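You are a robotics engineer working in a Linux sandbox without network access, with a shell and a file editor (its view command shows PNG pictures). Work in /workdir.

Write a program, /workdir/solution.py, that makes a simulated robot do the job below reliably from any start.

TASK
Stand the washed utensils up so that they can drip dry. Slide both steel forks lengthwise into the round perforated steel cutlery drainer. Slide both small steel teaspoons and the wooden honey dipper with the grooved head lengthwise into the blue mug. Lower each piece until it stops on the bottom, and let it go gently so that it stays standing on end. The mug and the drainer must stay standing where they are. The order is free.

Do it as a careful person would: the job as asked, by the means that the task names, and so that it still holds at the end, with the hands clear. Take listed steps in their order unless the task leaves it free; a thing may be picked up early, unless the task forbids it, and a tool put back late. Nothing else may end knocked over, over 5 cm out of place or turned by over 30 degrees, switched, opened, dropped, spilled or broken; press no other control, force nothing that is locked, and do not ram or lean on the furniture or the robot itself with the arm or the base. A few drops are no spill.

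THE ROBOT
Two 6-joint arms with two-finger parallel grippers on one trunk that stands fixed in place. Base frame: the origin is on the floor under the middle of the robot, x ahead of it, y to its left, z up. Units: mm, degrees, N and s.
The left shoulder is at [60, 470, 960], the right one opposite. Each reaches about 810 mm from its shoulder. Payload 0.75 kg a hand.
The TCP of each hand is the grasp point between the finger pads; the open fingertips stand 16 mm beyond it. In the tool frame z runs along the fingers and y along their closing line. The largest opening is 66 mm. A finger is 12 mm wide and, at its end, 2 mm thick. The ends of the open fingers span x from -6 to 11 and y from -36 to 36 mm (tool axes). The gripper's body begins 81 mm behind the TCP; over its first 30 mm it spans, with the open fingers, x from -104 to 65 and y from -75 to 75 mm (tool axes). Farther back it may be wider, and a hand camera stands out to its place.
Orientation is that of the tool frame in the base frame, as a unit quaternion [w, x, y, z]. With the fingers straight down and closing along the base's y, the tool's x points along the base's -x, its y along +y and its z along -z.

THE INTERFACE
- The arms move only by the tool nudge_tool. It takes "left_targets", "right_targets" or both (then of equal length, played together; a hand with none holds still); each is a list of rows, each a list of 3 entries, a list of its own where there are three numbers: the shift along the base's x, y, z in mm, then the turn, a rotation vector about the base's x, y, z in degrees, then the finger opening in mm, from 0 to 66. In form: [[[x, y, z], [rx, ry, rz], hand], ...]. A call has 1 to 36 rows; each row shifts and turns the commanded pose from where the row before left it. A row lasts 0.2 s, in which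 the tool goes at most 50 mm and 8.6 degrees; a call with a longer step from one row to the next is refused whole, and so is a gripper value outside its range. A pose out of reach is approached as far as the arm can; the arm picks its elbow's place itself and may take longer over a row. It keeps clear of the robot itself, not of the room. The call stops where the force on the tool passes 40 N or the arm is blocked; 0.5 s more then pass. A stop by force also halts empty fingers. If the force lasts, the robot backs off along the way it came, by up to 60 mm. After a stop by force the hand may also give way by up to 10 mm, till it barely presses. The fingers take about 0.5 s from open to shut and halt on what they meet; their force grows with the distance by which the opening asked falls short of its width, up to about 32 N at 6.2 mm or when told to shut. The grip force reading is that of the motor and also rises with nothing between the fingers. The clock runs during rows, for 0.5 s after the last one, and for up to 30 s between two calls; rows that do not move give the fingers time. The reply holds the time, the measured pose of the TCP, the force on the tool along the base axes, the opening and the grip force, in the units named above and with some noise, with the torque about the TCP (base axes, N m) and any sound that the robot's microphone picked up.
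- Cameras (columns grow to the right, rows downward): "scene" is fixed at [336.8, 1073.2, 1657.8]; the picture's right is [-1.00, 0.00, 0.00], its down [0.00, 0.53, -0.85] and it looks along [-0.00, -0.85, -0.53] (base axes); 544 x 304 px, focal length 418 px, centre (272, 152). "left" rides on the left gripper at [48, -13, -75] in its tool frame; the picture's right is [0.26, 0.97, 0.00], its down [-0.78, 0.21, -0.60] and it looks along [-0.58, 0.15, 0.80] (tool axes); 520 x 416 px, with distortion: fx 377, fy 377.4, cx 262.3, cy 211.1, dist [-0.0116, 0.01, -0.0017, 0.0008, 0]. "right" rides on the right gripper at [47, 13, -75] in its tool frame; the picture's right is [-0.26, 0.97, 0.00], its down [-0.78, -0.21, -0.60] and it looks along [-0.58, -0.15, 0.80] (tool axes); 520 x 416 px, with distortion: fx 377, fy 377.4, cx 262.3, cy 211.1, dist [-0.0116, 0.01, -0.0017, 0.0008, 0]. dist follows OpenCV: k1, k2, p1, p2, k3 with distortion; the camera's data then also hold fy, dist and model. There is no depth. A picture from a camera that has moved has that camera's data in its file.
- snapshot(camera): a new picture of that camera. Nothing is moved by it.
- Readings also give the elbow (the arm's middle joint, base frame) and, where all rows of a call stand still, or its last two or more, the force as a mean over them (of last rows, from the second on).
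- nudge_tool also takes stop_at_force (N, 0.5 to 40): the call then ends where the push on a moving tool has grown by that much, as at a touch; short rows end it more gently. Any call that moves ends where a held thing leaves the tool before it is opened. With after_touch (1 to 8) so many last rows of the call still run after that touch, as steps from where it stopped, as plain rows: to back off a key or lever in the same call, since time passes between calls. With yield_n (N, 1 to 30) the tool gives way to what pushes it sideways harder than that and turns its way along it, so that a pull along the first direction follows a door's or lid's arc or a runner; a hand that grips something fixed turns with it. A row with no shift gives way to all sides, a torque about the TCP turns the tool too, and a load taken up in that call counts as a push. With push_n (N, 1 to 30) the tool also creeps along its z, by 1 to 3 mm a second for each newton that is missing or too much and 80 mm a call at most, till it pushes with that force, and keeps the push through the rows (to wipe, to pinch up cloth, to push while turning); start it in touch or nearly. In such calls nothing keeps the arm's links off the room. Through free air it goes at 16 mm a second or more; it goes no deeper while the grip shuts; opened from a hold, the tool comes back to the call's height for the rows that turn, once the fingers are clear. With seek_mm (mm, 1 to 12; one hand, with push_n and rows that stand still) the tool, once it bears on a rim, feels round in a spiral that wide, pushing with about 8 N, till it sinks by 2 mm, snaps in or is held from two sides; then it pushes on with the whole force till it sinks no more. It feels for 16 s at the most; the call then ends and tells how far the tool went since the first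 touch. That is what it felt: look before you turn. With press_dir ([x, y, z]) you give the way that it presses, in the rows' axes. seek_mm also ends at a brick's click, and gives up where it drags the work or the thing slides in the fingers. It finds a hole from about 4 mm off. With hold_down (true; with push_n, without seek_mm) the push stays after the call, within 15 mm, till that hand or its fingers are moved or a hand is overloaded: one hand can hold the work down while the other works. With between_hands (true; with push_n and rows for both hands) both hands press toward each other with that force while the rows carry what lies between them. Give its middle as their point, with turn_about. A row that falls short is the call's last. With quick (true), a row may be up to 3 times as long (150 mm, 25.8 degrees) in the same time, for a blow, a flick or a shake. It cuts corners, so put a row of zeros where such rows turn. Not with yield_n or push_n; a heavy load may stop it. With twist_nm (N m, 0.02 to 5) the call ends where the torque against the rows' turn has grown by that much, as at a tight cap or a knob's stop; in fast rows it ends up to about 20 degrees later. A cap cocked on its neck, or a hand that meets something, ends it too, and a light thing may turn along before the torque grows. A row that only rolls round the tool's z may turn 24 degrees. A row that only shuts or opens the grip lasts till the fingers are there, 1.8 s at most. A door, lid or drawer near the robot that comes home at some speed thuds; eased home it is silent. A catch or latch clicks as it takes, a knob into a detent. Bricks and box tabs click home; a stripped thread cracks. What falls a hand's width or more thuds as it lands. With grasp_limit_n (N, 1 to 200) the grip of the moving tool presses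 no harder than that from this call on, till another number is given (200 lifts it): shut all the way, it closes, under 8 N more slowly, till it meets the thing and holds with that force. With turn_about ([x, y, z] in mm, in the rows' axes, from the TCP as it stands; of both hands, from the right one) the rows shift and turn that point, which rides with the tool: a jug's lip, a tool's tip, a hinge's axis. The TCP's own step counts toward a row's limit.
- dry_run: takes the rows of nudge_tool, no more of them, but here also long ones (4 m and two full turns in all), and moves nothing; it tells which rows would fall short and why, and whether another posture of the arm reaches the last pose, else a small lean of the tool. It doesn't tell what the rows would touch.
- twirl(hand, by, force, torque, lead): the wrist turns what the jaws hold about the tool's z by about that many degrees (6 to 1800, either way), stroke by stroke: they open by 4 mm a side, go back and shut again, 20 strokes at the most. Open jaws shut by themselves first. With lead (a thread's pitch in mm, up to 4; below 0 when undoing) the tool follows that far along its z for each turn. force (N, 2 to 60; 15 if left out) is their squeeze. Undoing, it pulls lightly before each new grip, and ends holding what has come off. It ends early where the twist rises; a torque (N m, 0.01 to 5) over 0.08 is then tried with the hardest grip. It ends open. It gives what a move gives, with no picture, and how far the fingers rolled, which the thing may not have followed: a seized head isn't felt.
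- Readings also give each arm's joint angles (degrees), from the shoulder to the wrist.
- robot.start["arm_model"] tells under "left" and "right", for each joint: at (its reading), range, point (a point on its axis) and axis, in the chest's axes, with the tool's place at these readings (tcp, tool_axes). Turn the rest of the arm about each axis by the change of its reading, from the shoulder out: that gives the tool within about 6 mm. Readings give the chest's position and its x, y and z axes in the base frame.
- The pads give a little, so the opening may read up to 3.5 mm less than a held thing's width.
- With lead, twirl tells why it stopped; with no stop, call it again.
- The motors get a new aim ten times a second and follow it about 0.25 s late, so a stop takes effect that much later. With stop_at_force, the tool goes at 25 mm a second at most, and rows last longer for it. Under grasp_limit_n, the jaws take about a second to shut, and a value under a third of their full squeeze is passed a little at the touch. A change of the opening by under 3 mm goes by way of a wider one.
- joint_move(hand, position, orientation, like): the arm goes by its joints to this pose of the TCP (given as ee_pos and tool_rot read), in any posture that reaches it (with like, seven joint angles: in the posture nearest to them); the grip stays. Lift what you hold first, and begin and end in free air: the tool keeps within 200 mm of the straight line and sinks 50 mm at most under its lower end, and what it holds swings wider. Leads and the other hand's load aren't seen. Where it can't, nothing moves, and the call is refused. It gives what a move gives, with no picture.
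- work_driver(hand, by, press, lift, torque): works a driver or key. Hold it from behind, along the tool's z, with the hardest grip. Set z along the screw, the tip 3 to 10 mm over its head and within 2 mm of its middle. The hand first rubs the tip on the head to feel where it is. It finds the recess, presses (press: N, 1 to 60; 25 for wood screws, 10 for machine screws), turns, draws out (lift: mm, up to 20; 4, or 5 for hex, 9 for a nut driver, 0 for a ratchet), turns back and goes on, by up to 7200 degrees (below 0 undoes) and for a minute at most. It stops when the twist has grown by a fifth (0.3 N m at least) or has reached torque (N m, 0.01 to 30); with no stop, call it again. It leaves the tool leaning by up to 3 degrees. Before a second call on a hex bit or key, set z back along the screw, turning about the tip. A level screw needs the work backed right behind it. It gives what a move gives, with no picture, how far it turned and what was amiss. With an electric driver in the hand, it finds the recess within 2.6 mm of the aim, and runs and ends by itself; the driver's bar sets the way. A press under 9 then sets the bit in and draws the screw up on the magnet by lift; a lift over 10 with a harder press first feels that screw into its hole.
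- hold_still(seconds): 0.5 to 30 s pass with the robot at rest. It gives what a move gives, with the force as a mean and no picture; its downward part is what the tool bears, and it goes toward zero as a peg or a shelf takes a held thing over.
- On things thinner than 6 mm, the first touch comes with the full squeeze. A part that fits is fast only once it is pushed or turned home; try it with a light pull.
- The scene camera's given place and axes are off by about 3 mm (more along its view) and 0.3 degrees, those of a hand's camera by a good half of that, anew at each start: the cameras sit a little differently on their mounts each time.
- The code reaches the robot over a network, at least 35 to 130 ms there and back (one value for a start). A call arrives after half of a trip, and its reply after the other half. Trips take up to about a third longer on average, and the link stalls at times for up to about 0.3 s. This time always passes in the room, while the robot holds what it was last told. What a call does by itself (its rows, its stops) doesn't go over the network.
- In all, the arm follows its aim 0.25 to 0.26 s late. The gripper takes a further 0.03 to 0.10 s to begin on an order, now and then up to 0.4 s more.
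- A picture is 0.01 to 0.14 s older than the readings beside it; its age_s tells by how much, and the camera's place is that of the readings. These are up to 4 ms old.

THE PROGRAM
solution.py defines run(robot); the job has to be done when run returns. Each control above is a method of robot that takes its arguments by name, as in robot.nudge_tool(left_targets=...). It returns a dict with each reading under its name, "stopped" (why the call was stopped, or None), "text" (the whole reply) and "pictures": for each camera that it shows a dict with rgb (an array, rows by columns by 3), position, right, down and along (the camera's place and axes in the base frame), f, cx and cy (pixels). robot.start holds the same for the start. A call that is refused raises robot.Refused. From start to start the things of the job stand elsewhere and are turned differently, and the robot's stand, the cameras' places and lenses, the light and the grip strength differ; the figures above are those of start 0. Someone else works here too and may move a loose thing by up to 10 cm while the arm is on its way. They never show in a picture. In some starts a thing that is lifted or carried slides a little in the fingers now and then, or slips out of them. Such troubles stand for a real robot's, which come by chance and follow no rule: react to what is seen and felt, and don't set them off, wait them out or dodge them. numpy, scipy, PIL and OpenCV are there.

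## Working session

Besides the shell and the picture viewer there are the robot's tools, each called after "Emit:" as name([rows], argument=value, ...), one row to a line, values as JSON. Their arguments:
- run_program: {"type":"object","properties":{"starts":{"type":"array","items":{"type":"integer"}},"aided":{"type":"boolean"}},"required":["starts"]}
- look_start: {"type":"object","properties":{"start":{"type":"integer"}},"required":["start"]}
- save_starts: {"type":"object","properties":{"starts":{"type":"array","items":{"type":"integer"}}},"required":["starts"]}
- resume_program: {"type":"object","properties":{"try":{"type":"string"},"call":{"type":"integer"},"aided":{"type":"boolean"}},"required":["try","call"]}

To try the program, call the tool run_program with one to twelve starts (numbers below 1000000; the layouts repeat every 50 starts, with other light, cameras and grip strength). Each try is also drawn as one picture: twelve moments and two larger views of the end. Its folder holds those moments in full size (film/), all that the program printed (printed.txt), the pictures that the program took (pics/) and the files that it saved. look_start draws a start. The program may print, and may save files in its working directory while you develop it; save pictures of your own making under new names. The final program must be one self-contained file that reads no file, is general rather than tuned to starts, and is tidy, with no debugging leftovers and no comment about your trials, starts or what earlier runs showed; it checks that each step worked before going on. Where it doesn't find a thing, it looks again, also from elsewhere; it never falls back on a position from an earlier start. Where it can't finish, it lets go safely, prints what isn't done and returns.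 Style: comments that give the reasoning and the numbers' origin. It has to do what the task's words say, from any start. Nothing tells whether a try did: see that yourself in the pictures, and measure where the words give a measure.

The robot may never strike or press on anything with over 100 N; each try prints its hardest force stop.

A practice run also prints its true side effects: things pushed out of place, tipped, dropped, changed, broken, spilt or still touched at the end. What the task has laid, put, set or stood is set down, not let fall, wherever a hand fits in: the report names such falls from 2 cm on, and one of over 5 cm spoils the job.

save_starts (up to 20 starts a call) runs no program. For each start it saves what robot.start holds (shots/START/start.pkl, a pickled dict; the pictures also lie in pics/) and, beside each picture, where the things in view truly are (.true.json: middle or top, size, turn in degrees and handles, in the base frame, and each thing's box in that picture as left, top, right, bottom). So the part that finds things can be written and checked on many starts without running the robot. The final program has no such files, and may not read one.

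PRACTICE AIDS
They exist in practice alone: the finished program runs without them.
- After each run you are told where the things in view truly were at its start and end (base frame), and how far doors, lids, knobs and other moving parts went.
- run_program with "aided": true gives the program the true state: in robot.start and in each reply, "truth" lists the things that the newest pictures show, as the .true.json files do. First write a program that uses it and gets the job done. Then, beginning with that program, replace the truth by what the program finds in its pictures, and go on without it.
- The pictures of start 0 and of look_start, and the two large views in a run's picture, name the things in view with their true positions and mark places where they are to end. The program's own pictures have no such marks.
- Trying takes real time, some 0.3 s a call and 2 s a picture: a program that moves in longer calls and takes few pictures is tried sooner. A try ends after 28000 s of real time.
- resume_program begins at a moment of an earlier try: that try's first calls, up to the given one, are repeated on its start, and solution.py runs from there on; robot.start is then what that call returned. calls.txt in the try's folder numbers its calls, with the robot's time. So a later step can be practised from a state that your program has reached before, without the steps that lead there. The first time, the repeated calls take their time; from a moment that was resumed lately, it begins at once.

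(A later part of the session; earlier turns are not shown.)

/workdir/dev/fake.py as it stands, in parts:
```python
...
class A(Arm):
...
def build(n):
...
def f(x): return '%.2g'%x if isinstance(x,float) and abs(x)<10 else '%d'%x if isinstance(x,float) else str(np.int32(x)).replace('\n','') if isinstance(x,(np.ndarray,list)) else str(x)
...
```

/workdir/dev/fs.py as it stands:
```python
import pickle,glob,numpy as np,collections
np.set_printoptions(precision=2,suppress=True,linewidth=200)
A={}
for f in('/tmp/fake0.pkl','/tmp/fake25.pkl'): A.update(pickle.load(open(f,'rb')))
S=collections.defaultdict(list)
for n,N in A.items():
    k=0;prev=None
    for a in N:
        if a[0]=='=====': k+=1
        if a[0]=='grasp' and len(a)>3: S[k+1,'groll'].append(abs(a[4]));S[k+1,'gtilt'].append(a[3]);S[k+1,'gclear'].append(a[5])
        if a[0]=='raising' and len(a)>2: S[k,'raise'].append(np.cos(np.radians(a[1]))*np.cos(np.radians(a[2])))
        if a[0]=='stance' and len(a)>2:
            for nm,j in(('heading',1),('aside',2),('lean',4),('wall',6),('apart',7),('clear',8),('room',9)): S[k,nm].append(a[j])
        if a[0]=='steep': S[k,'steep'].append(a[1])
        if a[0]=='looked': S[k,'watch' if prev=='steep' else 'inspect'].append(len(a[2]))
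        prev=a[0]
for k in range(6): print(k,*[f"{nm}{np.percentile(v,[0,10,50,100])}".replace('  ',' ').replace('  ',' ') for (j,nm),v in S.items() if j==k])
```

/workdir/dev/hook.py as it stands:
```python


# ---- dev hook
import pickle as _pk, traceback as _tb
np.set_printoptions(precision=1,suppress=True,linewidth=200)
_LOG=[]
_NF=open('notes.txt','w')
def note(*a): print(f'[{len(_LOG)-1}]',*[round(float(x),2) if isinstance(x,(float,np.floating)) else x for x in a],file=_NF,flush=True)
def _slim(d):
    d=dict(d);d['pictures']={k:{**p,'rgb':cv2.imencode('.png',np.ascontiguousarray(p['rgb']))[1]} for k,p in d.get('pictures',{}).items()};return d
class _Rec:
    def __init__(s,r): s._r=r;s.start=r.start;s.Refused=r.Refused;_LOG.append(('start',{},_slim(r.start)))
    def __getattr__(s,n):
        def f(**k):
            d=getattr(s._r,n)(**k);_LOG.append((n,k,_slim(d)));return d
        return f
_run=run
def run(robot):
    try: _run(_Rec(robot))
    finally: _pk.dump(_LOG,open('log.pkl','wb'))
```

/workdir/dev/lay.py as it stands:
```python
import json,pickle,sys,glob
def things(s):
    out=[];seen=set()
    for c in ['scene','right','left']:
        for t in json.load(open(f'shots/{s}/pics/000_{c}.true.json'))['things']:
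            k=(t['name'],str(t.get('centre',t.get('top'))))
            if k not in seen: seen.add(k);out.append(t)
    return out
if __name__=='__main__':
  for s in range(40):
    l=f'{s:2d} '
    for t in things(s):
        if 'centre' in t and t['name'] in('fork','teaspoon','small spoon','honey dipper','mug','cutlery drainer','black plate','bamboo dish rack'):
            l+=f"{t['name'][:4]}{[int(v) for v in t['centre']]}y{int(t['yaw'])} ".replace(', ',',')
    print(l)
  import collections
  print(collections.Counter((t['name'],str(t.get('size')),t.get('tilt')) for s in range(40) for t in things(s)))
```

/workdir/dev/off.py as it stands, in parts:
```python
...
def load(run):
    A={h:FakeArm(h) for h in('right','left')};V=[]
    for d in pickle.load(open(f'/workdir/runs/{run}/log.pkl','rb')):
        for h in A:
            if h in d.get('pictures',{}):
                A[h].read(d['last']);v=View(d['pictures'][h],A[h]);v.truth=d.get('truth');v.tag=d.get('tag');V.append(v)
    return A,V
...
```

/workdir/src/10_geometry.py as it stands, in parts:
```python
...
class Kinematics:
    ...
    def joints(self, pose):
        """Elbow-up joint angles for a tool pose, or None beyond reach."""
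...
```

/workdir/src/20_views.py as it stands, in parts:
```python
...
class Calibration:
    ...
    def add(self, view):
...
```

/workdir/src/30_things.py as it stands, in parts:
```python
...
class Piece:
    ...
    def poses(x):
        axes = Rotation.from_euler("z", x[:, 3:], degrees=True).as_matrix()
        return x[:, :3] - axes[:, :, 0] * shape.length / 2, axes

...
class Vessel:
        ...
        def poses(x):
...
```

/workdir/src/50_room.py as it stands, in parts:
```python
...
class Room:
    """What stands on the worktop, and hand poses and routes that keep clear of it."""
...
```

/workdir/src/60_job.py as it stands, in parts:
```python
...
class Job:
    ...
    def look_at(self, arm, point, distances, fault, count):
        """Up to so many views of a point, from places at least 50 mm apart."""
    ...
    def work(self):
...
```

```bash
cd /workdir
python3 - <<'E'
import sys;sys.path.insert(0,'dev')
from fake import *
A_={}
for g in('/tmp/fake0.pkl','/tmp/fake25.pkl'): A_.update(pickle.load(open(g,'rb')))
print({n:round(float([a for a in N if a[0]=='steep'][1][1]),2) for n,N in A_.items() if n<24})
fo=A.follow
def fol(s,poses,onward=False):
    if s.held is not None and sys._getframe(1).f_code.co_name=='travel' and max(-p.axes[2,2] for p in poses)>.65:
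        for p in [s.tool]+poses[4::6]+poses[-1:]: print('   ',f(p.at),f(s.model.joints(p)),round(-p.axes[2,2],2))
        raise KeyboardInterrupt
    fo(s,poses)
A.follow=fol
seen=set()
for n,N in A_.items():
    v=round(float([a for a in N if a[0]=='steep'][1][1]),1)
    if v>.65 and v not in seen and len(seen)<3:
        seen.add(v);print(n)
        try: build(n).work()
        except KeyboardInterrupt: pass
E
```

```text
{0: 0.35, 1: 1.0, 2: 1.0, 3: 0.31, 4: 0.37, 5: 0.36, 6: 1.0, 7: 0.98, 8: 1.0, 9: 0.38, 10: 0.7, 11: 0.56, 12: 1.0, 13: 0.31, 14: 0.59, 15: 0.33, 16: 0.7, 17: 0.93, 18: 0.58, 19: 0.75, 20: 0.64, 21: 0.29, 22: 0.31, 23: 0.98}
1
    [ 405 -202 1101] [13 12 87 62 91 87] 0.45
    [ 280 -202 1171] [ 19 -11 102  63  90  98] 0.45
    [ 282 -197 1197] [ 35  -3  72  28 103  82] 0.88
    [ 314 -192 1211] [ 54  11  45 -16 121  30] 0.97
    [ 347 -186 1226] [ 68   8  63 -56 105 -27] 0.58
    [ 379 -180 1240] [ 69  -2  98 -93  78 -63] -0.05
    [ 490 -179 1245] [  50    4   97 -115   56  -65] -0.25
    [ 540 -179 1245] [  45   10   89 -117   50  -65] -0.25
10
    [ 355 -252 1101] [  7   1 101  61  94  82] 0.45
    [ 286 -252 1226] [  9 -12  94  66 102 103] 0.42
    [ 205 -252 1375] [ 13 -13  62  73 111 136] 0.45
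    [ 223 -249 1375] [ 15 -11  54  64 111  97] 0.54
    [ 241 -246 1375] [ 19  -8  47  53 110  57] 0.62
    [ 260 -242 1375] [ 23  -6  41  42 109  16] 0.67
    [ 278 -239 1375] [ 29  -5  38  29 106 -26] 0.7
    [ 297 -236 1375] [ 35  -6  39  15 101 -70] 0.69
    [ 315 -233 1375] [  41   -8   44    2   93 -113] 0.65
    [ 334 -230 1375] [  46  -10   51   -9   84 -155] 0.58
    [ 377 -229 1343] [  58   -5   60  -46   83 -138] 0.48
    [ 434 -229 1294] [ 58  -1  82 -82  74 -99] 0.09
    [ 490 -229 1245] [  45   -2  105 -119   52  -61] -0.25
    [ 490 -229 1245] [  45   -2  105 -119   52  -61] -0.25
17
    [ 401 -347 1101] [ -9  -8 113  64  80  69] 0.45
    [ 401 -347 1158] [ 4 -9 87 29 87 48] 0.85
    [ 401 -347 1227] [ 27  -9  72 -13  91   2] 0.88
    [ 401 -347 1295] [ 44 -18  84 -52  76 -49] 0.45
    [ 401 -347 1364] [ 42 -28 103 -86  45 -91] -0.16
    [ 500 -262 1375] [ 39  -5  84 -98  38 -91] -0.25
    [ 540 -228 1288] [  40    3   89 -112   44  -71] -0.24
    [ 540 -228 1245] [  40    3   97 -121   47  -59] -0.25
```

```bash
cd /workdir; ls; ls src dev runs; wc -l src/*.py; cat build.sh
```

```text
build.sh
dev
pics
runs
shots
solution.py
src
start0
v
dev:
anch.py
arm2.py
ba.pkl
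ba.py
base.py
c1.py
c2.py
c3.py
e1.py
e2.py
e3.py
e4.py
e5.py
ev.py
fake.py
fitm.py
fits.pkl
fs.py
g1.py
h1.py
hook.py
lay.py
m.pkl
matches.pkl
off.py
p1.py
p2.py
p3.py
p4.py
p5.py
p6.py
p7.py
p8.py
proj0.py
q1.py
q2.py
r1.py
rp.py
s1.py
sag.py
sfm.py
sheet.py
t1.py
t2.py
t3.py
x1.py

runs:
002_start1
005_start0
006_start0
006_start100
006_start50
007_start0
008_start100
009_start11
009_start13
009_start15
009_start2
009_start22
009_start25
009_start3
009_start4
009_start8
009_start9
010_start0
011_start0
011_start1
012_start0
012_start1
012_start2
012_start3
013_start10
013_start5
013_start6
013_start7
014_start2

src:
00_head.py
10_geometry.py
20_views.py
30_things.py
40_arm.py
50_room.py
60_job.py
   11 src/00_head.py
  127 src/10_geometry.py
  183 src/20_views.py
  355 src/30_things.py
  126 src/40_arm.py
  208 src/50_room.py
  233 src/60_job.py
 1243 total
#!/bin/sh
# build.sh [extra dev file]  -> dev solution.py with logging hook
cd /workdir && cat src/*.py $1 dev/hook.py > solution.py && python3 -c "import ast;ast.parse(open('solution.py').read())"
```

```bash
cd /workdir; cat src/00_head.py src/10_geometry.py src/20_views.py
```

```text
import itertools
import math
from collections import Counter
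from functools import cached_property, partial

import cv2
import numpy as np
from scipy.ndimage import distance_transform_edt, gaussian_filter1d
from scipy.spatial.distance import cdist
from scipy.spatial.transform import Rotation

# ---------------------------------------------------------------- geometry

UP = np.array([0.0, 0.0, 1.0])
COUNTER = 900.0  # worktop height; every grasp confirms it by touch
FINGERTIP = 16.0  # fingertips beyond the TCP, from the robot's data sheet
HOVER = 50.0  # fingertips over a piece for the close look: all of a fork is then in the picture
ENTRY = 40.0  # a hanging piece's head over the rim before it goes in
PICK_OPENING = 30.0  # 9 mm to spare each side of the widest handle, yet fits between two forks
RELEASE_OPENING = 24.0


def turn(axis, degrees):
    """Rotation matrix about "x", "y" or "z"."""
    c, s = math.cos(math.radians(degrees)), math.sin(math.radians(degrees))
    i, j = {"x": (1, 2), "y": (2, 0), "z": (0, 1)}[axis]
    matrix = np.eye(3)
    matrix[i, i], matrix[i, j], matrix[j, i], matrix[j, j] = c, -s, s, c
    return matrix


def from_rotvec(degrees):
    return Rotation.from_rotvec(degrees, degrees=True).as_matrix()


def to_rotvec(matrix):
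    return Rotation.from_matrix(matrix).as_rotvec(degrees=True)


def unit(vectors):
    return vectors / (np.linalg.norm(vectors, axis=-1, keepdims=True) + 1e-12)


def level(degrees):
    """Horizontal unit vector(s) with that bearing."""
    angle = np.radians(degrees)
    return np.stack([np.cos(angle), np.sin(angle), np.zeros_like(angle)], axis=-1)


def disc(radius, spacing):
    """Level points that fill a circle round the origin evenly."""
    return np.vstack([reach * level(np.linspace(0, 360, int(6.3 * reach / spacing) + 1, False))
                      for reach in np.arange(0, radius, spacing)])


def bearing(vector):
    return math.degrees(math.atan2(vector[1], vector[0]))


def frame(x, toward):
    """Axes with that x, and with z as near to `toward` as can be."""
    y = unit(np.cross(toward, x))
    return np.column_stack([x, y, np.cross(x, y)])


def wrapped(degrees):
    return (degrees + 180.0) % 360.0 - 180.0


class Pose:
    """A frame: its origin and its axes (as columns) in the parent frame."""

    def __init__(self, at, axes):
        self.at, self.axes = np.asarray(at, float), axes

    def __matmul__(self, other):
        return Pose(self.out(other.at), self.axes @ other.axes)

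    def inverse(self):
        return Pose(-self.at @ self.axes, self.axes.T)

    def out(self, points):
        return np.asarray(points, float) @ self.axes.T + self.at

    def into(self, points):
        return (np.asarray(points, float) - self.at) @ self.axes

    def shifted(self, by):
        return Pose(self.at + by, self.axes)


class Kinematics:
    """Closed-form model of one arm. Link lengths are those of robot.start["arm_model"]."""

    UPPER_ARM = np.array([60.0, 0.0, 300.0])
    FOREARM = 300.0
    HAND = 199.8

    def __init__(self, side, start):
        model = start["arm_model"][side]
        self.sign = 1.0 if side == "right" else -1.0  # the left arm mirrors the right
        self.shoulder = np.add(model["point"][1], start["chest position"])
        # The third of the seven listed joints is locked.
        self.low, self.high = np.delete(model["range"], 2, axis=0).T

    def pose(self, q):
        upper = turn("z", self.sign * q[0]) @ turn("y", q[1])
        fore = upper @ turn("y", q[2])
        axes = fore @ turn("z", self.sign * q[3]) @ turn("y", q[4]) @ turn("z", self.sign * q[5])
        wrist = self.shoulder + upper @ self.UPPER_ARM + fore[:, 2] * self.FOREARM
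        return Pose(wrist + axes[:, 2] * self.HAND, axes)

    def joints(self, pose):
        """Elbow-up joint angles for a tool pose, or None beyond reach."""
        wrist = pose.at - pose.axes[:, 2] * self.HAND - self.shoulder
        upper, fore = np.linalg.norm(self.UPPER_ARM), self.FOREARM
        cosine = (wrist @ wrist - upper ** 2 - fore ** 2) / (2 * upper * fore)
        if abs(cosine) > 1:
            return None
        bend = math.acos(cosine)
        crank = math.atan2(self.UPPER_ARM[0], self.UPPER_ARM[2])
        waist = bearing(wrist)
        lift = math.degrees(math.atan2(math.hypot(*wrist[:2]), wrist[2]) - crank
                            - math.atan2(fore * math.sin(bend), upper + fore * cosine))
        elbow = math.degrees(bend + crank)
        rest = (turn("z", waist) @ turn("y", lift + elbow)).T @ pose.axes
        return np.array([self.sign * waist, lift, elbow, self.sign * bearing(rest[:, 2]),
                         math.degrees(math.acos(min(1.0, max(-1.0, rest[2, 2])))),
                         self.sign * bearing([-rest[2, 0], rest[2, 1]])])

    def room(self, pose):
        """Degrees left to the nearest joint limit, stretched elbow or straight wrist."""
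        q = self.joints(pose)
        if q is None:
            return -90.0
        return min((q - self.low).min(), (self.high - q).min(), q[2] - 20.0, q[4] - 12.0)


# ---------------------------------------------------------------- pictures and self-calibration

# Corners of one finger in tool axes, y counted from its pad; traced in the hand pictures.
FINGER = np.array([[7.5, 0, 16], [-5, 0, 16], [7.5, 2, 16], [-5, 2, 16],
                   [29, 1, -50], [-28, 1, -50], [29, 25, -50], [-28, 25, -50]], float)
BLURS = (4.0, 2.0, 0.7)  # px; outlines are fitted from coarse to fine


class View:
    """One hand-camera picture, undistorted, with the arm readings that go with it."""

    def __init__(self, picture, arm):
        self.arm, self.joints = arm, arm.model.joints(arm.reading)
        given = Pose(picture["position"], np.column_stack(
            [picture["right"], picture["down"], picture["along"]]))
        self.mount = arm.reading.inverse() @ given
        self.focal = np.array([picture["f"], picture.get("fy", picture["f"])])
        self.centre = np.array([picture["cx"], picture["cy"]])
        lens = np.array([[self.focal[0], 0, self.centre[0]],
                         [0, self.focal[1], self.centre[1]], [0, 0, 1]])
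        self.rgb = cv2.undistort(np.ascontiguousarray(picture["rgb"], np.uint8), lens,
                                 np.array(picture.get("dist", np.zeros(5)), float))
        self.gap = arm.gap

    def tool(self, errors=None):
        errors = self.arm.errors if errors is None else errors
        return self.arm.model.pose(self.joints + errors[:6])

    def eye(self, errors=None):
        """The camera in the tool frame."""
        errors = self.arm.errors if errors is None else errors
        return self.mount @ Pose(errors[6:9], from_rotvec(errors[9:]))

    def camera(self, errors=None):
        return self.tool(errors) @ self.eye(errors)

    def pixels(self, points, camera=None):
        seen = (camera or self.camera()).into(points)
        return seen[..., :2] / np.maximum(seen[..., 2:], 1.0) * self.focal + self.centre

    def rays(self, pixels):
        return np.column_stack([(pixels - self.centre) / self.focal, np.ones(len(pixels))])

    def mask(self, sides, margin):
        """0 on those fingers and at the picture's border, else 1."""
        mask = np.zeros(self.rgb.shape[:2], np.uint8)
        mask[1:-1, 1:-1] = 1
        for side in sides:
            corners = (FINGER + [0, self.gap / 2, 0]) * [1, side, 1]
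            cv2.fillConvexPoly(mask, cv2.convexHull(np.int32(self.pixels(corners, self.eye()))), 0)
        return np.float32(cv2.erode(mask, np.ones((2 * margin + 1,) * 2, np.uint8)))

    @cached_property
    def free(self):
        return self.mask((-1, 1), 4)

    def sample(self, image, pixels):
        """The image's values at a 2-d array of pixels; 0 outside the picture."""
        return cv2.remap(image, np.float32(pixels), None, cv2.INTER_LINEAR)

    @cached_property
    def logs(self):
        return np.log(cv2.GaussianBlur(np.float32(self.rgb), (0, 0), 0.7) + 5)

    @cached_property
    def warmth(self):
        """log(red / blue): shadows leave it alone, and a colour cast only adds a constant."""
        return cv2.GaussianBlur(self.logs[..., 0] - self.logs[..., 2], (0, 0), 0.8)

    @cached_property
    def edges(self):
        """Per blur width: edge direction as (cos 2a, sin 2a) times a strength that saturates
        near 1, so faint outlines count like glints and clutter averages out; then `free`."""
        along = cross = power = 0.0
        for channel in (self.logs.mean(axis=2), 3 * self.warmth):
            dx, dy = (cv2.Scharr(channel, -1, *order) / 32 for order in ((1, 0), (0, 1)))
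            along, cross = along + dx * dx - dy * dy, cross + 2 * dx * dy
            power = power + dx * dx + dy * dy
        scale = self.free / (2 * cv2.GaussianBlur(power, (0, 0), 2.0) + 0.025 ** 2)
        return {blur: np.dstack([cv2.GaussianBlur(along * scale, (0, 0), blur),
                                 cv2.GaussianBlur(cross * scale, (0, 0), blur), self.free])
                for blur in BLURS}

    @cached_property
    def features(self):
        """Rays and RootSIFT descriptors; the low threshold picks up the wood's grain."""
        grey = cv2.cvtColor(self.rgb, cv2.COLOR_RGB2GRAY)
        mask = cv2.erode(np.uint8(self.free), np.ones((13, 13), np.uint8))
        points, marks = cv2.SIFT_create(1200, contrastThreshold=0.012).detectAndCompute(grey, mask)
        if len(points) < 2:
            return np.zeros((0, 3)), np.zeros((0, 128))
        return (self.rays(np.array([point.pt for point in points])),
                np.sqrt(marks / marks.sum(axis=1, keepdims=True)))


class GripView(View):
    """A picture of what is held, in tool axes. Only the finger on the camera's side hides it."""

    def camera(self, errors=None):
        return self.eye(errors)

    @cached_property
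    def free(self):
        return self.mask([np.sign(self.mount.at[1])], 2)


def robust_fit(misfit, start, mean, spread, scales):
    """Gauss-Newton fit with Gaussian priors and a Cauchy loss that narrows step by step.

    misfit(x) gives the residuals and their weights."""
    x = np.array(start, float)
    for scale in scales:
        residual, weight = misfit(x)
        weight = weight / np.sqrt(scale ** 2 + residual ** 2)
        slope = np.column_stack([(misfit(x + 1e-3 * step)[0] - residual) * 1e3 * weight
                                 for step in np.eye(len(x))])
        x -= np.linalg.solve(slope.T @ slope + np.diag(spread ** -2.0),
                             slope.T @ (residual * weight) + (x - mean) * spread ** -2.0)
    return x


class Calibration:
    """Finds by how much the hands truly lie off their readings.

    The error behaves like a fixed offset of each joint plus a slightly shifted camera mount.
    Those twelve numbers per arm are chosen so that rays to the same feature in different
    pictures meet. What is left is a shift of some millimetres that hand and camera share, so
    each hand acts on what its own camera saw."""

    # Expected sizes: six joints (degrees), the mount's shift (mm) and its turn (degrees).
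    SPREAD = np.array([1.0, 0.5, 0.7, 4, 4, 4, 2, 2, 2.5, 0.2, 0.2, 0.2])

    def __init__(self, arms):
        self.arms, self.views, self.matches = arms, [], []

    def add(self, view):
        rays, marks = view.features
        camera = view.camera()
        for index, other in enumerate(self.views):
            other_rays, other_marks = other.features
            other_camera = other.camera()
            if (min(len(rays), len(other_rays)) < 10
                    or camera.axes[:, 2] @ other_camera.axes[:, 2] < 0.7
                    or np.linalg.norm(camera.at - other_camera.at) < 25):
                continue
            likeness = marks @ other_marks.T
            best = likeness.argmax(axis=1)
            second, first = np.partition(likeness, -2, axis=1)[:, -2:].T
            good = ((1 - first < 0.6 * (1 - second))  # Lowe's ratio test, squared
                    & (likeness.argmax(axis=0)[best] == np.arange(len(best))))
            if good.sum() >= 10:
                self.matches.append((len(self.views), index, rays[good], other_rays[best[good]]))
        self.views.append(view)

    def solve(self):
        """Refits the errors; gives the share of matches that then agree within 1.5 px."""
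        if not self.matches:
            return 0.0
        counts = [len(match[2]) for match in self.matches]
        one, two = (np.repeat([match[k] for match in self.matches], counts) for k in (0, 1))
        rays_one, rays_two = (np.vstack([match[k] for match in self.matches]) for k in (2, 3))
        # Matches of one pair share its reading noise, so a pair counts as 15 at most.
        weight = np.repeat(np.minimum(1, np.sqrt(15 / np.array(counts))), counts)

        def misfit(x):
            errors = dict(zip(self.arms, x.reshape(-1, 12)))
            cameras = [view.camera(errors[view.arm]) for view in self.views]
            at, axes = np.array([c.at for c in cameras]), np.array([c.axes for c in cameras])
            a = np.einsum("nij,nj->ni", axes[one], rays_one)
            b = np.einsum("nij,nj->ni", axes[two], rays_two)
            base = at[one] - at[two]
            across_a, across_b = np.cross(base, a), np.cross(base, b)
            sampson = (across_a * b).sum(1) / np.sqrt((across_a ** 2 + across_b ** 2).sum(1))
            return sampson * self.views[0].focal[0], weight

        start = np.concatenate([arm.errors for arm in self.arms])
        scales = (2, 1, 0.7, 0.7) if start.any() else (30, 20, 12, 8, 5, 3, 2, 1.5, 1, 1, 0.7, 0.7)
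        x = robust_fit(misfit, start, 0.0, np.tile(self.SPREAD, len(self.arms)), scales)
        for arm, errors in zip(self.arms, x.reshape(-1, 12)):
            arm.errors = errors
        return float(np.mean(np.abs(misfit(x)[0]) < 1.5))
```

```bash
cd /workdir; cat src/30_things.py
```

```text
# ---------------------------------------------------------------- finding the things

# Warmth (see View.warmth) less that of the worktop; a property of the material, not the light.
STEEL, BEECH, BAMBOO, BLUE = -0.12, 0.075, 0.18, -0.6


class Shape:
    """A utensil, measured in close-up pictures. Its frame has the origin under the handle's end,
    x toward the head and z up as it lies. Rows: x, half width, half thickness, height."""

    def __init__(self, name, warmth, grips, rows):
        self.name, self.warmth, self.rows = name, warmth, np.array(rows, float)
        self.grips = grips  # x of grips that keep the fingers over the rim, the best first
        self.length = self.rows[-1, 0]
        self.flatness = 1 - self.rows[1, 2] / self.rows[1, 1]  # of the handle; 0 if it is round
        self.stations = np.linspace(0, self.length, 50)

    def section(self, x):
        return [np.interp(x, self.rows[:, 0], column) for column in self.rows.T[1:]]

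    def spine(self, x=None):
        x = self.stations if x is None else np.asarray(x, float)
        return np.stack([x, 0 * x, self.section(x)[2]], axis=-1)

    @cached_property
    def balls(self):
        """Spheres (x, y, z, radius) along both edges and the middle, for clearances."""
        x = np.linspace(0, self.length, 21)
        wide, thick, height = self.section(x)
        return np.unique(np.vstack([np.column_stack([x, side * (wide - thick), height, thick])
                                    for side in (-1, 0, 1)]), axis=0)

    def outline(self, at, axes, eye):
        """Closed silhouettes as seen from eye, one for each of many poses."""
        spine = self.spine() @ axes.transpose(0, 2, 1) + at[:, None]
        side = unit(np.cross(axes[:, :, 0], at - eye))
        wide, thick, _ = self.section(self.stations)
        reach = np.hypot(np.outer((side * axes[:, :, 1]).sum(1), wide),
                         np.outer((side * axes[:, :, 2]).sum(1), thick))[..., None] * side[:, None]
        cap = np.linspace(0.7, -0.7, 5)[:, None]
        return np.concatenate([spine + reach, spine[:, -1:] + cap * reach[:, -1:],
                               (spine - reach)[:, ::-1], spine[:, :1] - cap * reach[:, :1]], axis=1)

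    def stencils(self, yaw, cell):
        """Plan-view kernels: the inside less a band around it, and the outline's direction."""
        half = int((self.length / 2 + 10) / cell)
        grid = np.mgrid[-half:half + 1, -half:half + 1].transpose(1, 2, 0) * cell
        x, y = grid @ level(yaw)[:2], np.abs(grid @ level(yaw + 90)[:2])
        outside = np.maximum(y - self.section(x + self.length / 2)[0], np.abs(x) - self.length / 2)
        inside = np.clip(0.5 - outside / cell, 0, 1)
        band = np.clip((3 - np.abs(outside - 5)) / cell, 0, 1)
        normal = np.gradient(inside, axis=0) + 1j * np.gradient(inside, axis=1)
        edge = normal * np.exp(1j * np.angle(normal)) / np.abs(normal).sum()
        return np.float32([inside / inside.sum() - band / band.sum(), edge.real, edge.imag])


FORK = Shape("fork", STEEL, (20, 12, 30, 38), [
    (0, 3.5, 1.5, 2), (4, 5.5, 1.5, 2), (30, 5.3, 1.5, 4), (80, 3.9, 1.5, 9.5), (106, 2.8, 1.5, 12),
    (112, 3.3, 1.5, 12), (120, 7.3, 1.5, 11), (132, 11, 1.5, 7), (145, 12.4, 1.5, 3),
    (160, 12.4, 1, 2), (178, 11.7, 1, 10), (195, 11, 1, 20)])
DEEP_SPOON = Shape("teaspoon", STEEL, (14, 20, 26), [
    (0, 2, 1, 2), (3, 4.5, 1, 2), (40, 3.6, 1, 6), (62, 2.6, 1, 10), (84, 2.2, 1, 13),
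    (92, 2.9, 1, 12.5), (97, 8.1, 2, 11), (105, 13.4, 4, 9), (115, 14.6, 4, 8), (125, 13, 4, 8),
    (134, 8.8, 2, 9), (140, 3, 1, 9)])
FLAT_SPOON = Shape("teaspoon", STEEL, (14, 20, 26), [
    (0, 2, 1, 2), (5, 4.3, 1, 2), (65, 4.4, 1, 2), (80, 6.2, 1, 2), (93, 8.5, 1, 3),
    (108, 13.7, 2, 4), (122, 15.5, 2, 4), (133, 13, 2, 4), (140, 3, 1, 5)])
DIPPER = Shape("honey dipper", BEECH, (22, 14, 32, 42), [
    (0, 3, 3, 4), (3, 3.7, 3.7, 4), (121, 3.7, 3.7, 11), (123, 9, 9, 11), (130, 12, 12, 12),
    (148, 12, 12, 13), (153, 8, 8, 13), (158, 3, 3, 13.5)])


class Piece:
    """A utensil at a pose, and how well the pictures bear that out."""

    def __init__(self, shape, pose, score=0.0):
        self.shape, self.pose, self.score = shape, pose, score
        self.spine = pose.out(shape.spine())
        self.middle = self.spine.mean(axis=0)

    def moved(self, by):
        return Piece(self.shape, by @ self.pose, self.score)

    def balls(self):
        return np.column_stack([self.pose.out(self.shape.balls[:, :3]), self.shape.balls[:, 3]])

    def hand(self, x, tilt=0.0, roll=0.0):
        """The hand that straddles the lying piece at x, fingertips on the worktop."""
        axes, grip = hand_axes(bearing(self.pose.axes[:, 0]), tilt, roll), self.shape.spine(x)
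        return Pose(self.pose.out(grip) - axes[:, 2] * (grip[2] / axes[2, 2] + FINGERTIP), axes)

    def overlaps(self, other):
        """Whether two finds are the same thing; crossing ones share less than half their length."""
        return np.mean(cdist(self.spine, other.spine).min(axis=1) < 14) > 0.5


def outline_score(views, outline, blur):
    """How well closed 3-d outlines lie on edges of their own direction: 0 by chance, 1 at best.

    outline(eye) gives an array of candidates by points by 3."""
    total = seen = 0.0
    for view in views:
        camera = view.camera()
        pixels = view.pixels(outline(camera.at), camera)
        field = view.sample(view.edges[blur], pixels)
        u, v = np.moveaxis(np.roll(pixels, 1, axis=1) - np.roll(pixels, -1, axis=1), 2, 0)
        total += (((v * v - u * u) * field[..., 0] - 2 * u * v * field[..., 1])
                  / (u * u + v * v + 1e-9)).mean(axis=1)
        seen += field[..., 2].mean(axis=1)
    return total / (seen + 0.3)  # a glimpse of a short arc must not win


def fit_outline(views, outline, start, steps):
    """Narrowing grid search over the numbers x of outline(x, eye); gives x and its score."""
    grid = np.array(list(itertools.product((0, -1, 1), repeat=len(start)))) * steps
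    x = np.array(start, float)
    if not views:
        return x, 0.0
    for blur, shrink in zip(np.repeat(BLURS, 3), (1, 1, 0.7, 0.5, 0.5, 0.35, 0.25, 0.15, 0.1)):
        tries = x + grid * shrink
        scores = outline_score(views, partial(outline, tries), blur)
        x = tries[scores.argmax()]
    return x, float(scores.max())


def seeing(views, points):
    """Those views that show at least a third of the points."""
    return [view for view in views
            if view.sample(view.free, view.pixels(points[None])).mean() > 0.33]


def fit_lying(views, shape, middle, yaw, lift=3.0):
    """Fits a piece that lies flat about there. With lift=0 the worktop's height is kept."""

    def poses(x):
        axes = Rotation.from_euler("z", x[:, 3:], degrees=True).as_matrix()
        return x[:, :3] - axes[:, :, 0] * shape.length / 2, axes

    views = seeing(views, middle + np.outer(shape.stations - shape.length / 2, level(yaw)))
    x, score = fit_outline(views, lambda x, eye: shape.outline(*poses(x), eye),
                           [*middle, yaw], [2.5, 2.5, lift, 2])
    return Piece(shape, Pose(*(part[0] for part in poses(x[None]))), score)


class Plan:
    """The worktop from above: per cell the median warmth of all views, less the wood's.

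    What lies flat comes out sharp; what is tall falls elsewhere in each view and fades."""

    CELL = 2.0
    UNSEEN = -0.3  # stands in as the warmth of cells that no view shows; cold like the floor

    def __init__(self, views, low, high, vessels):
        x, y = np.mgrid[low[0]:high[0]:self.CELL, low[1]:high[1]:self.CELL]
        self.views, self.points = views, np.dstack([x, y, np.full_like(x, COUNTER + 6)])
        layers, edges = [], 0j
        for view in views:
            pixels = view.pixels(self.points)
            field = view.edges[BLURS[1]].copy()
            for vessel in vessels:
                cv2.fillConvexPoly(field, cv2.convexHull(np.int32(view.pixels(vessel.hull()))), 0)
            field = view.sample(field, pixels)
            layers.append(np.ma.array(view.sample(view.warmth, pixels) - view.arm.wood,
                                      mask=field[..., 2] < 0.99))
            # The chain rule carries each edge's normal from the picture into the plan.
            normal = np.sqrt(field[..., 0] + 1j * field[..., 1])
            dx, dy = ((step * normal.conj()).real for step in np.gradient(pixels @ [1, 1j]))
            edges += np.abs(normal) ** 2 * np.exp(2j * np.arctan2(dy, dx))
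        layers = np.ma.stack(layers)
        self.warmth = np.ma.median(layers, axis=0).filled(self.UNSEEN)
        self.edges = edges / (layers.count(axis=0) + 0.5)

    def morph(self, mask, how, width):
        size = int(width / self.CELL) | 1
        kernel = cv2.getStructuringElement(cv2.MORPH_ELLIPSE, (size, size))
        return cv2.morphologyEx(np.uint8(mask), how, kernel) > 0

    @cached_property
    def bare(self):
        return self.morph(np.abs(cv2.blur(self.warmth, (3, 3))) < 0.045, cv2.MORPH_OPEN, 10)

    @cached_property
    def worktop(self):
        """Bare wood and what lies on it or over its edge, but no broad patch (sink, floor)."""
        broad = self.morph(self.warmth < 0.4 * STEEL, cv2.MORPH_OPEN, 50)
        return self.morph(self.bare, cv2.MORPH_DILATE, 60) & ~self.morph(broad, cv2.MORPH_DILATE, 6)

    def likeness(self, warmth):
        """1 where a cell of the worktop has that colour, 0 on wood and off the worktop."""
        near, weight = (cv2.GaussianBlur(np.float32(layer), (0, 0), 15 / self.CELL)
                        for layer in (self.warmth * self.bare, self.bare))
        share = (self.warmth - near / (weight + 0.02)) / warmth
        return np.clip(1.6 * share - 0.2, 0, 1) * self.worktop * (self.warmth < 0.75 * BAMBOO)

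    def candidates(self, shape, count):
        """The few places where colour and edges fit a shape best, as (colour, middle, yaw)."""
        maps = np.float32([self.likeness(shape.warmth), self.edges.real, self.edges.imag])
        best, colours, yaws = np.zeros(maps.shape)
        for yaw in range(0, 360, 4):
            colour, *edge = (cv2.filter2D(layer, -1, stencil, borderType=cv2.BORDER_CONSTANT)
                             for layer, stencil in zip(maps, shape.stencils(yaw, self.CELL)))
            score = (colour + 5 * sum(edge)) * self.worktop  # blurred edges reach only 0.25
            better = score > best
            best[better], colours[better], yaws[better] = score[better], colour[better], yaw
        for _ in range(count):
            cell = np.unravel_index(best.argmax(), best.shape)
            yield colours[cell], np.append(self.points[cell][:2], COUNTER), yaws[cell]
            offset = (self.points - self.points[cell]) @ turn("z", yaws[cell])
            best[(np.abs(offset[..., 0]) < shape.length / 2) & (np.abs(offset[..., 1]) < 12)] = 0

    def pieces(self):
        """Everything that looks like a utensil, likeliest first, each by its best-fitting shape."""
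        finds, kept, off_worktop = [], [], self.distances(self.worktop)
        for shape in (FORK, DEEP_SPOON, FLAT_SPOON, DIPPER):
            for colour, middle, yaw in self.candidates(shape, 7):
                if colour > 0.25:
                    finds.append(fit_lying(self.views, shape, middle, yaw))
                    finds[-1].score *= (colour * np.mean(off_worktop(finds[-1].spine) < 15)) ** 0.5
        for piece in sorted(finds, key=lambda piece: -piece.score * piece.shape.length ** 0.3):
            if piece.score > 0.2 and not any(piece.overlaps(other) for other in kept):
                kept.append(piece)
        return kept

    def distances(self, mask):
        """A function that gives the horizontal distance of points from the masked cells."""
        field = self.CELL * (distance_transform_edt(~mask) - distance_transform_edt(mask))
        if not mask.any():
            field[:] = 1000.0

        def distance(points):
            cells = np.rint((points[..., :2] - self.points[0, 0, :2]) / self.CELL).astype(int)
            cells = np.clip(cells, 0, np.array(mask.shape) - 1)
            return field[cells[..., 0], cells[..., 1]]

        return distance

    def rack(self):
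        """Footprint of the bamboo dish rack: the hull of its colour, and all that lies behind."""
        bamboo = self.morph(self.warmth > 0.75 * BAMBOO, cv2.MORPH_OPEN, 6)
        _, patches = cv2.connectedComponents(np.uint8(self.morph(bamboo, cv2.MORPH_DILATE, 24)))
        mask = np.zeros(bamboo.shape, np.uint8)
        if bamboo.any():
            rows, columns = np.nonzero(bamboo & (patches == np.bincount(patches[bamboo]).argmax()))
            front = rows < rows.min() + 80 / self.CELL  # tall parts smear out behind the feet
            cv2.fillConvexPoly(mask, cv2.convexHull(np.int32([columns[front], rows[front]]).T), 1)
        # The upper rails overhang the feet by about 10 mm.
        return self.morph(np.maximum.accumulate(mask, axis=0), cv2.MORPH_DILATE, 20)


class Vessel:
    """The mug or the drainer: an upright cylinder that is found by its rim."""

    def __init__(self, name, radius, height, depth, wanted):
        self.name, self.radius, self.inside = name, radius, radius - 2.5
        self.height, self.depth = height, depth
        self.wanted = wanted  # names of the pieces that belong in it
        self.ring = radius * level(np.arange(0, 360, 5.0))
        self.rim = None  # middle of the opening
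        self.seen_by = None  # the arm whose camera measured the rim last
        self.handle = None  # bearing of a blue handle
        self.contents = []  # pieces, placed relative to the rim

    def hull(self):
        return self.rim + np.vstack([self.ring, self.ring - self.height * UP])

    def find(self, views, low, high):
        """The rim's middle within that patch of the worktop, or None. A single view cannot tell
        height from distance, so it keeps the height that is known."""
        single = len(views) == 1
        grid = np.mgrid[low[0]:high[0]:4.0, low[1]:high[1]:4.0].reshape(2, -1).T
        grid = np.insert(grid, 2, self.rim[2] if single else COUNTER + self.height, axis=1)
        scores = np.concatenate([
            outline_score(views, lambda eye: part[:, None] + self.ring[::3], BLURS[1])
            for part in np.array_split(grid, 4)])
        fits = []
        for _ in range(3):
            guess = grid[scores.argmax()]
            scores[np.linalg.norm(grid - guess, axis=1) < 20] = -1
            fits.append(fit_outline(seeing(views, guess + self.ring),
                                    lambda x, eye: x[:, None] + self.ring,
                                    guess, [3, 3, 0 if single else 3]))
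        rim, score = max(fits, key=lambda fit: fit[1])
        note("rim", self.name, rim, [round(fit[1], 2) for fit in fits])
        return rim if score > 0.31 else None

    def fit_standing(self, views, shape):
        """Ways in which such a piece may be standing head down in the vessel, with their scores."""
        tip, rest = shape.spine([shape.length, shape.length - 1.1 * self.depth])
        own = frame(unit(rest - tip), UP)

        def poses(x):
            # x: the foot's place and its height over the bottom, where the handle passes the
            # rim's level, and the roll about the line between the two.
            foot = x[:, :3] - self.depth * UP
            along = unit(np.insert(x[:, 3:5], 2, 0, axis=1) - foot)
            side = unit(np.cross(UP, along))
            roll = Rotation.from_euler("x", x[:, 5:], degrees=True).as_matrix()
            axes = np.stack([along, side, np.cross(along, side)], axis=2) @ roll @ own.T
            return foot - axes @ tip, axes

        def outline(x, eye):
            eye = eye - self.rim
            points = shape.outline(*poses(x), eye)
            through = points + (eye - points) * (points[..., 2:] / (points[..., 2:] - eye[2]))
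            behind_wall = (points[..., 2] < 0) & (np.linalg.norm(through, axis=2) > self.radius)
            return self.rim + points + 1e4 * behind_wall[..., None]  # out of the picture

        grid = np.array([(*foot, 0, *(self.inside - 2) * level(turned)[:2], roll)
                         for foot in disc(self.inside - 3, self.inside / 7)[:, :2]
                         for turned in range(0, 360, 6) for roll in (0, 90, 180, 270)])
        scores = np.concatenate([outline_score(views, partial(outline, part), BLURS[0])
                                 for part in np.array_split(grid, 20)])
        finds = []
        for _ in range(6):
            guess = grid[scores.argmax()]
            scores[np.abs(grid - guess)[:, :5].max(axis=1) < 15] = -1
            x, score = fit_outline(views, outline, guess, [3, 3, 1.5, 1.5, 1.5, 20])
            finds.append(Piece(shape, Pose(*(part[0] for part in poses(x[None]))), score))
        return finds

    def find_handle(self, views):
        """The handle is where a column 32 mm outside the wall looks blue from all sides."""
        bearings = np.arange(0, 360, 5.0)
        columns = (self.rim + (self.radius + 32) * level(bearings)[:, None]
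                   - np.outer([30, 38, 46], UP))
        blue = bare = 0.0
        for view in views:
            pixels = view.pixels(columns)
            warmth = view.sample(view.warmth, pixels) - view.arm.wood
            blue += view.sample(view.free, pixels) * (warmth < 0.7 * BLUE)
            bare += view.sample(view.free, pixels) * (warmth > 0.4 * STEEL)
        self.handle = bearings[gaussian_filter1d((blue - bare).sum(1), 1.5, mode="wrap").argmax()]

    def distance(self, points):
        """From the vessel taken as solid, with its handle and what stands in it."""
        offset = points - self.rim
        aside = np.linalg.norm(offset[:, :2], axis=1) - self.radius
        if self.handle is not None:
            ear = offset - (self.radius + 20) * level(self.handle)
            aside = np.minimum(aside, np.linalg.norm(ear[:, :2], axis=1) - 18)
        above = offset[:, 2]
        distance = np.where((aside > 0) & (above > 0), np.hypot(aside, above),
                            np.maximum(aside, above))
        for piece in self.contents:
            distance = np.minimum(distance, cdist(offset, piece.spine[:25:3]).min(axis=1) - 4)
        return distance


def wood_warmth(views):
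    """The worktop's warmth in one camera: it fills most of the brighter half of the survey."""
    light = np.concatenate([view.logs[view.free > 0][::20, 0] for view in views])
    warmth = np.concatenate([view.warmth[view.free > 0][::20] for view in views])
    return float(np.median(warmth[light > np.percentile(light, 70)]))
```

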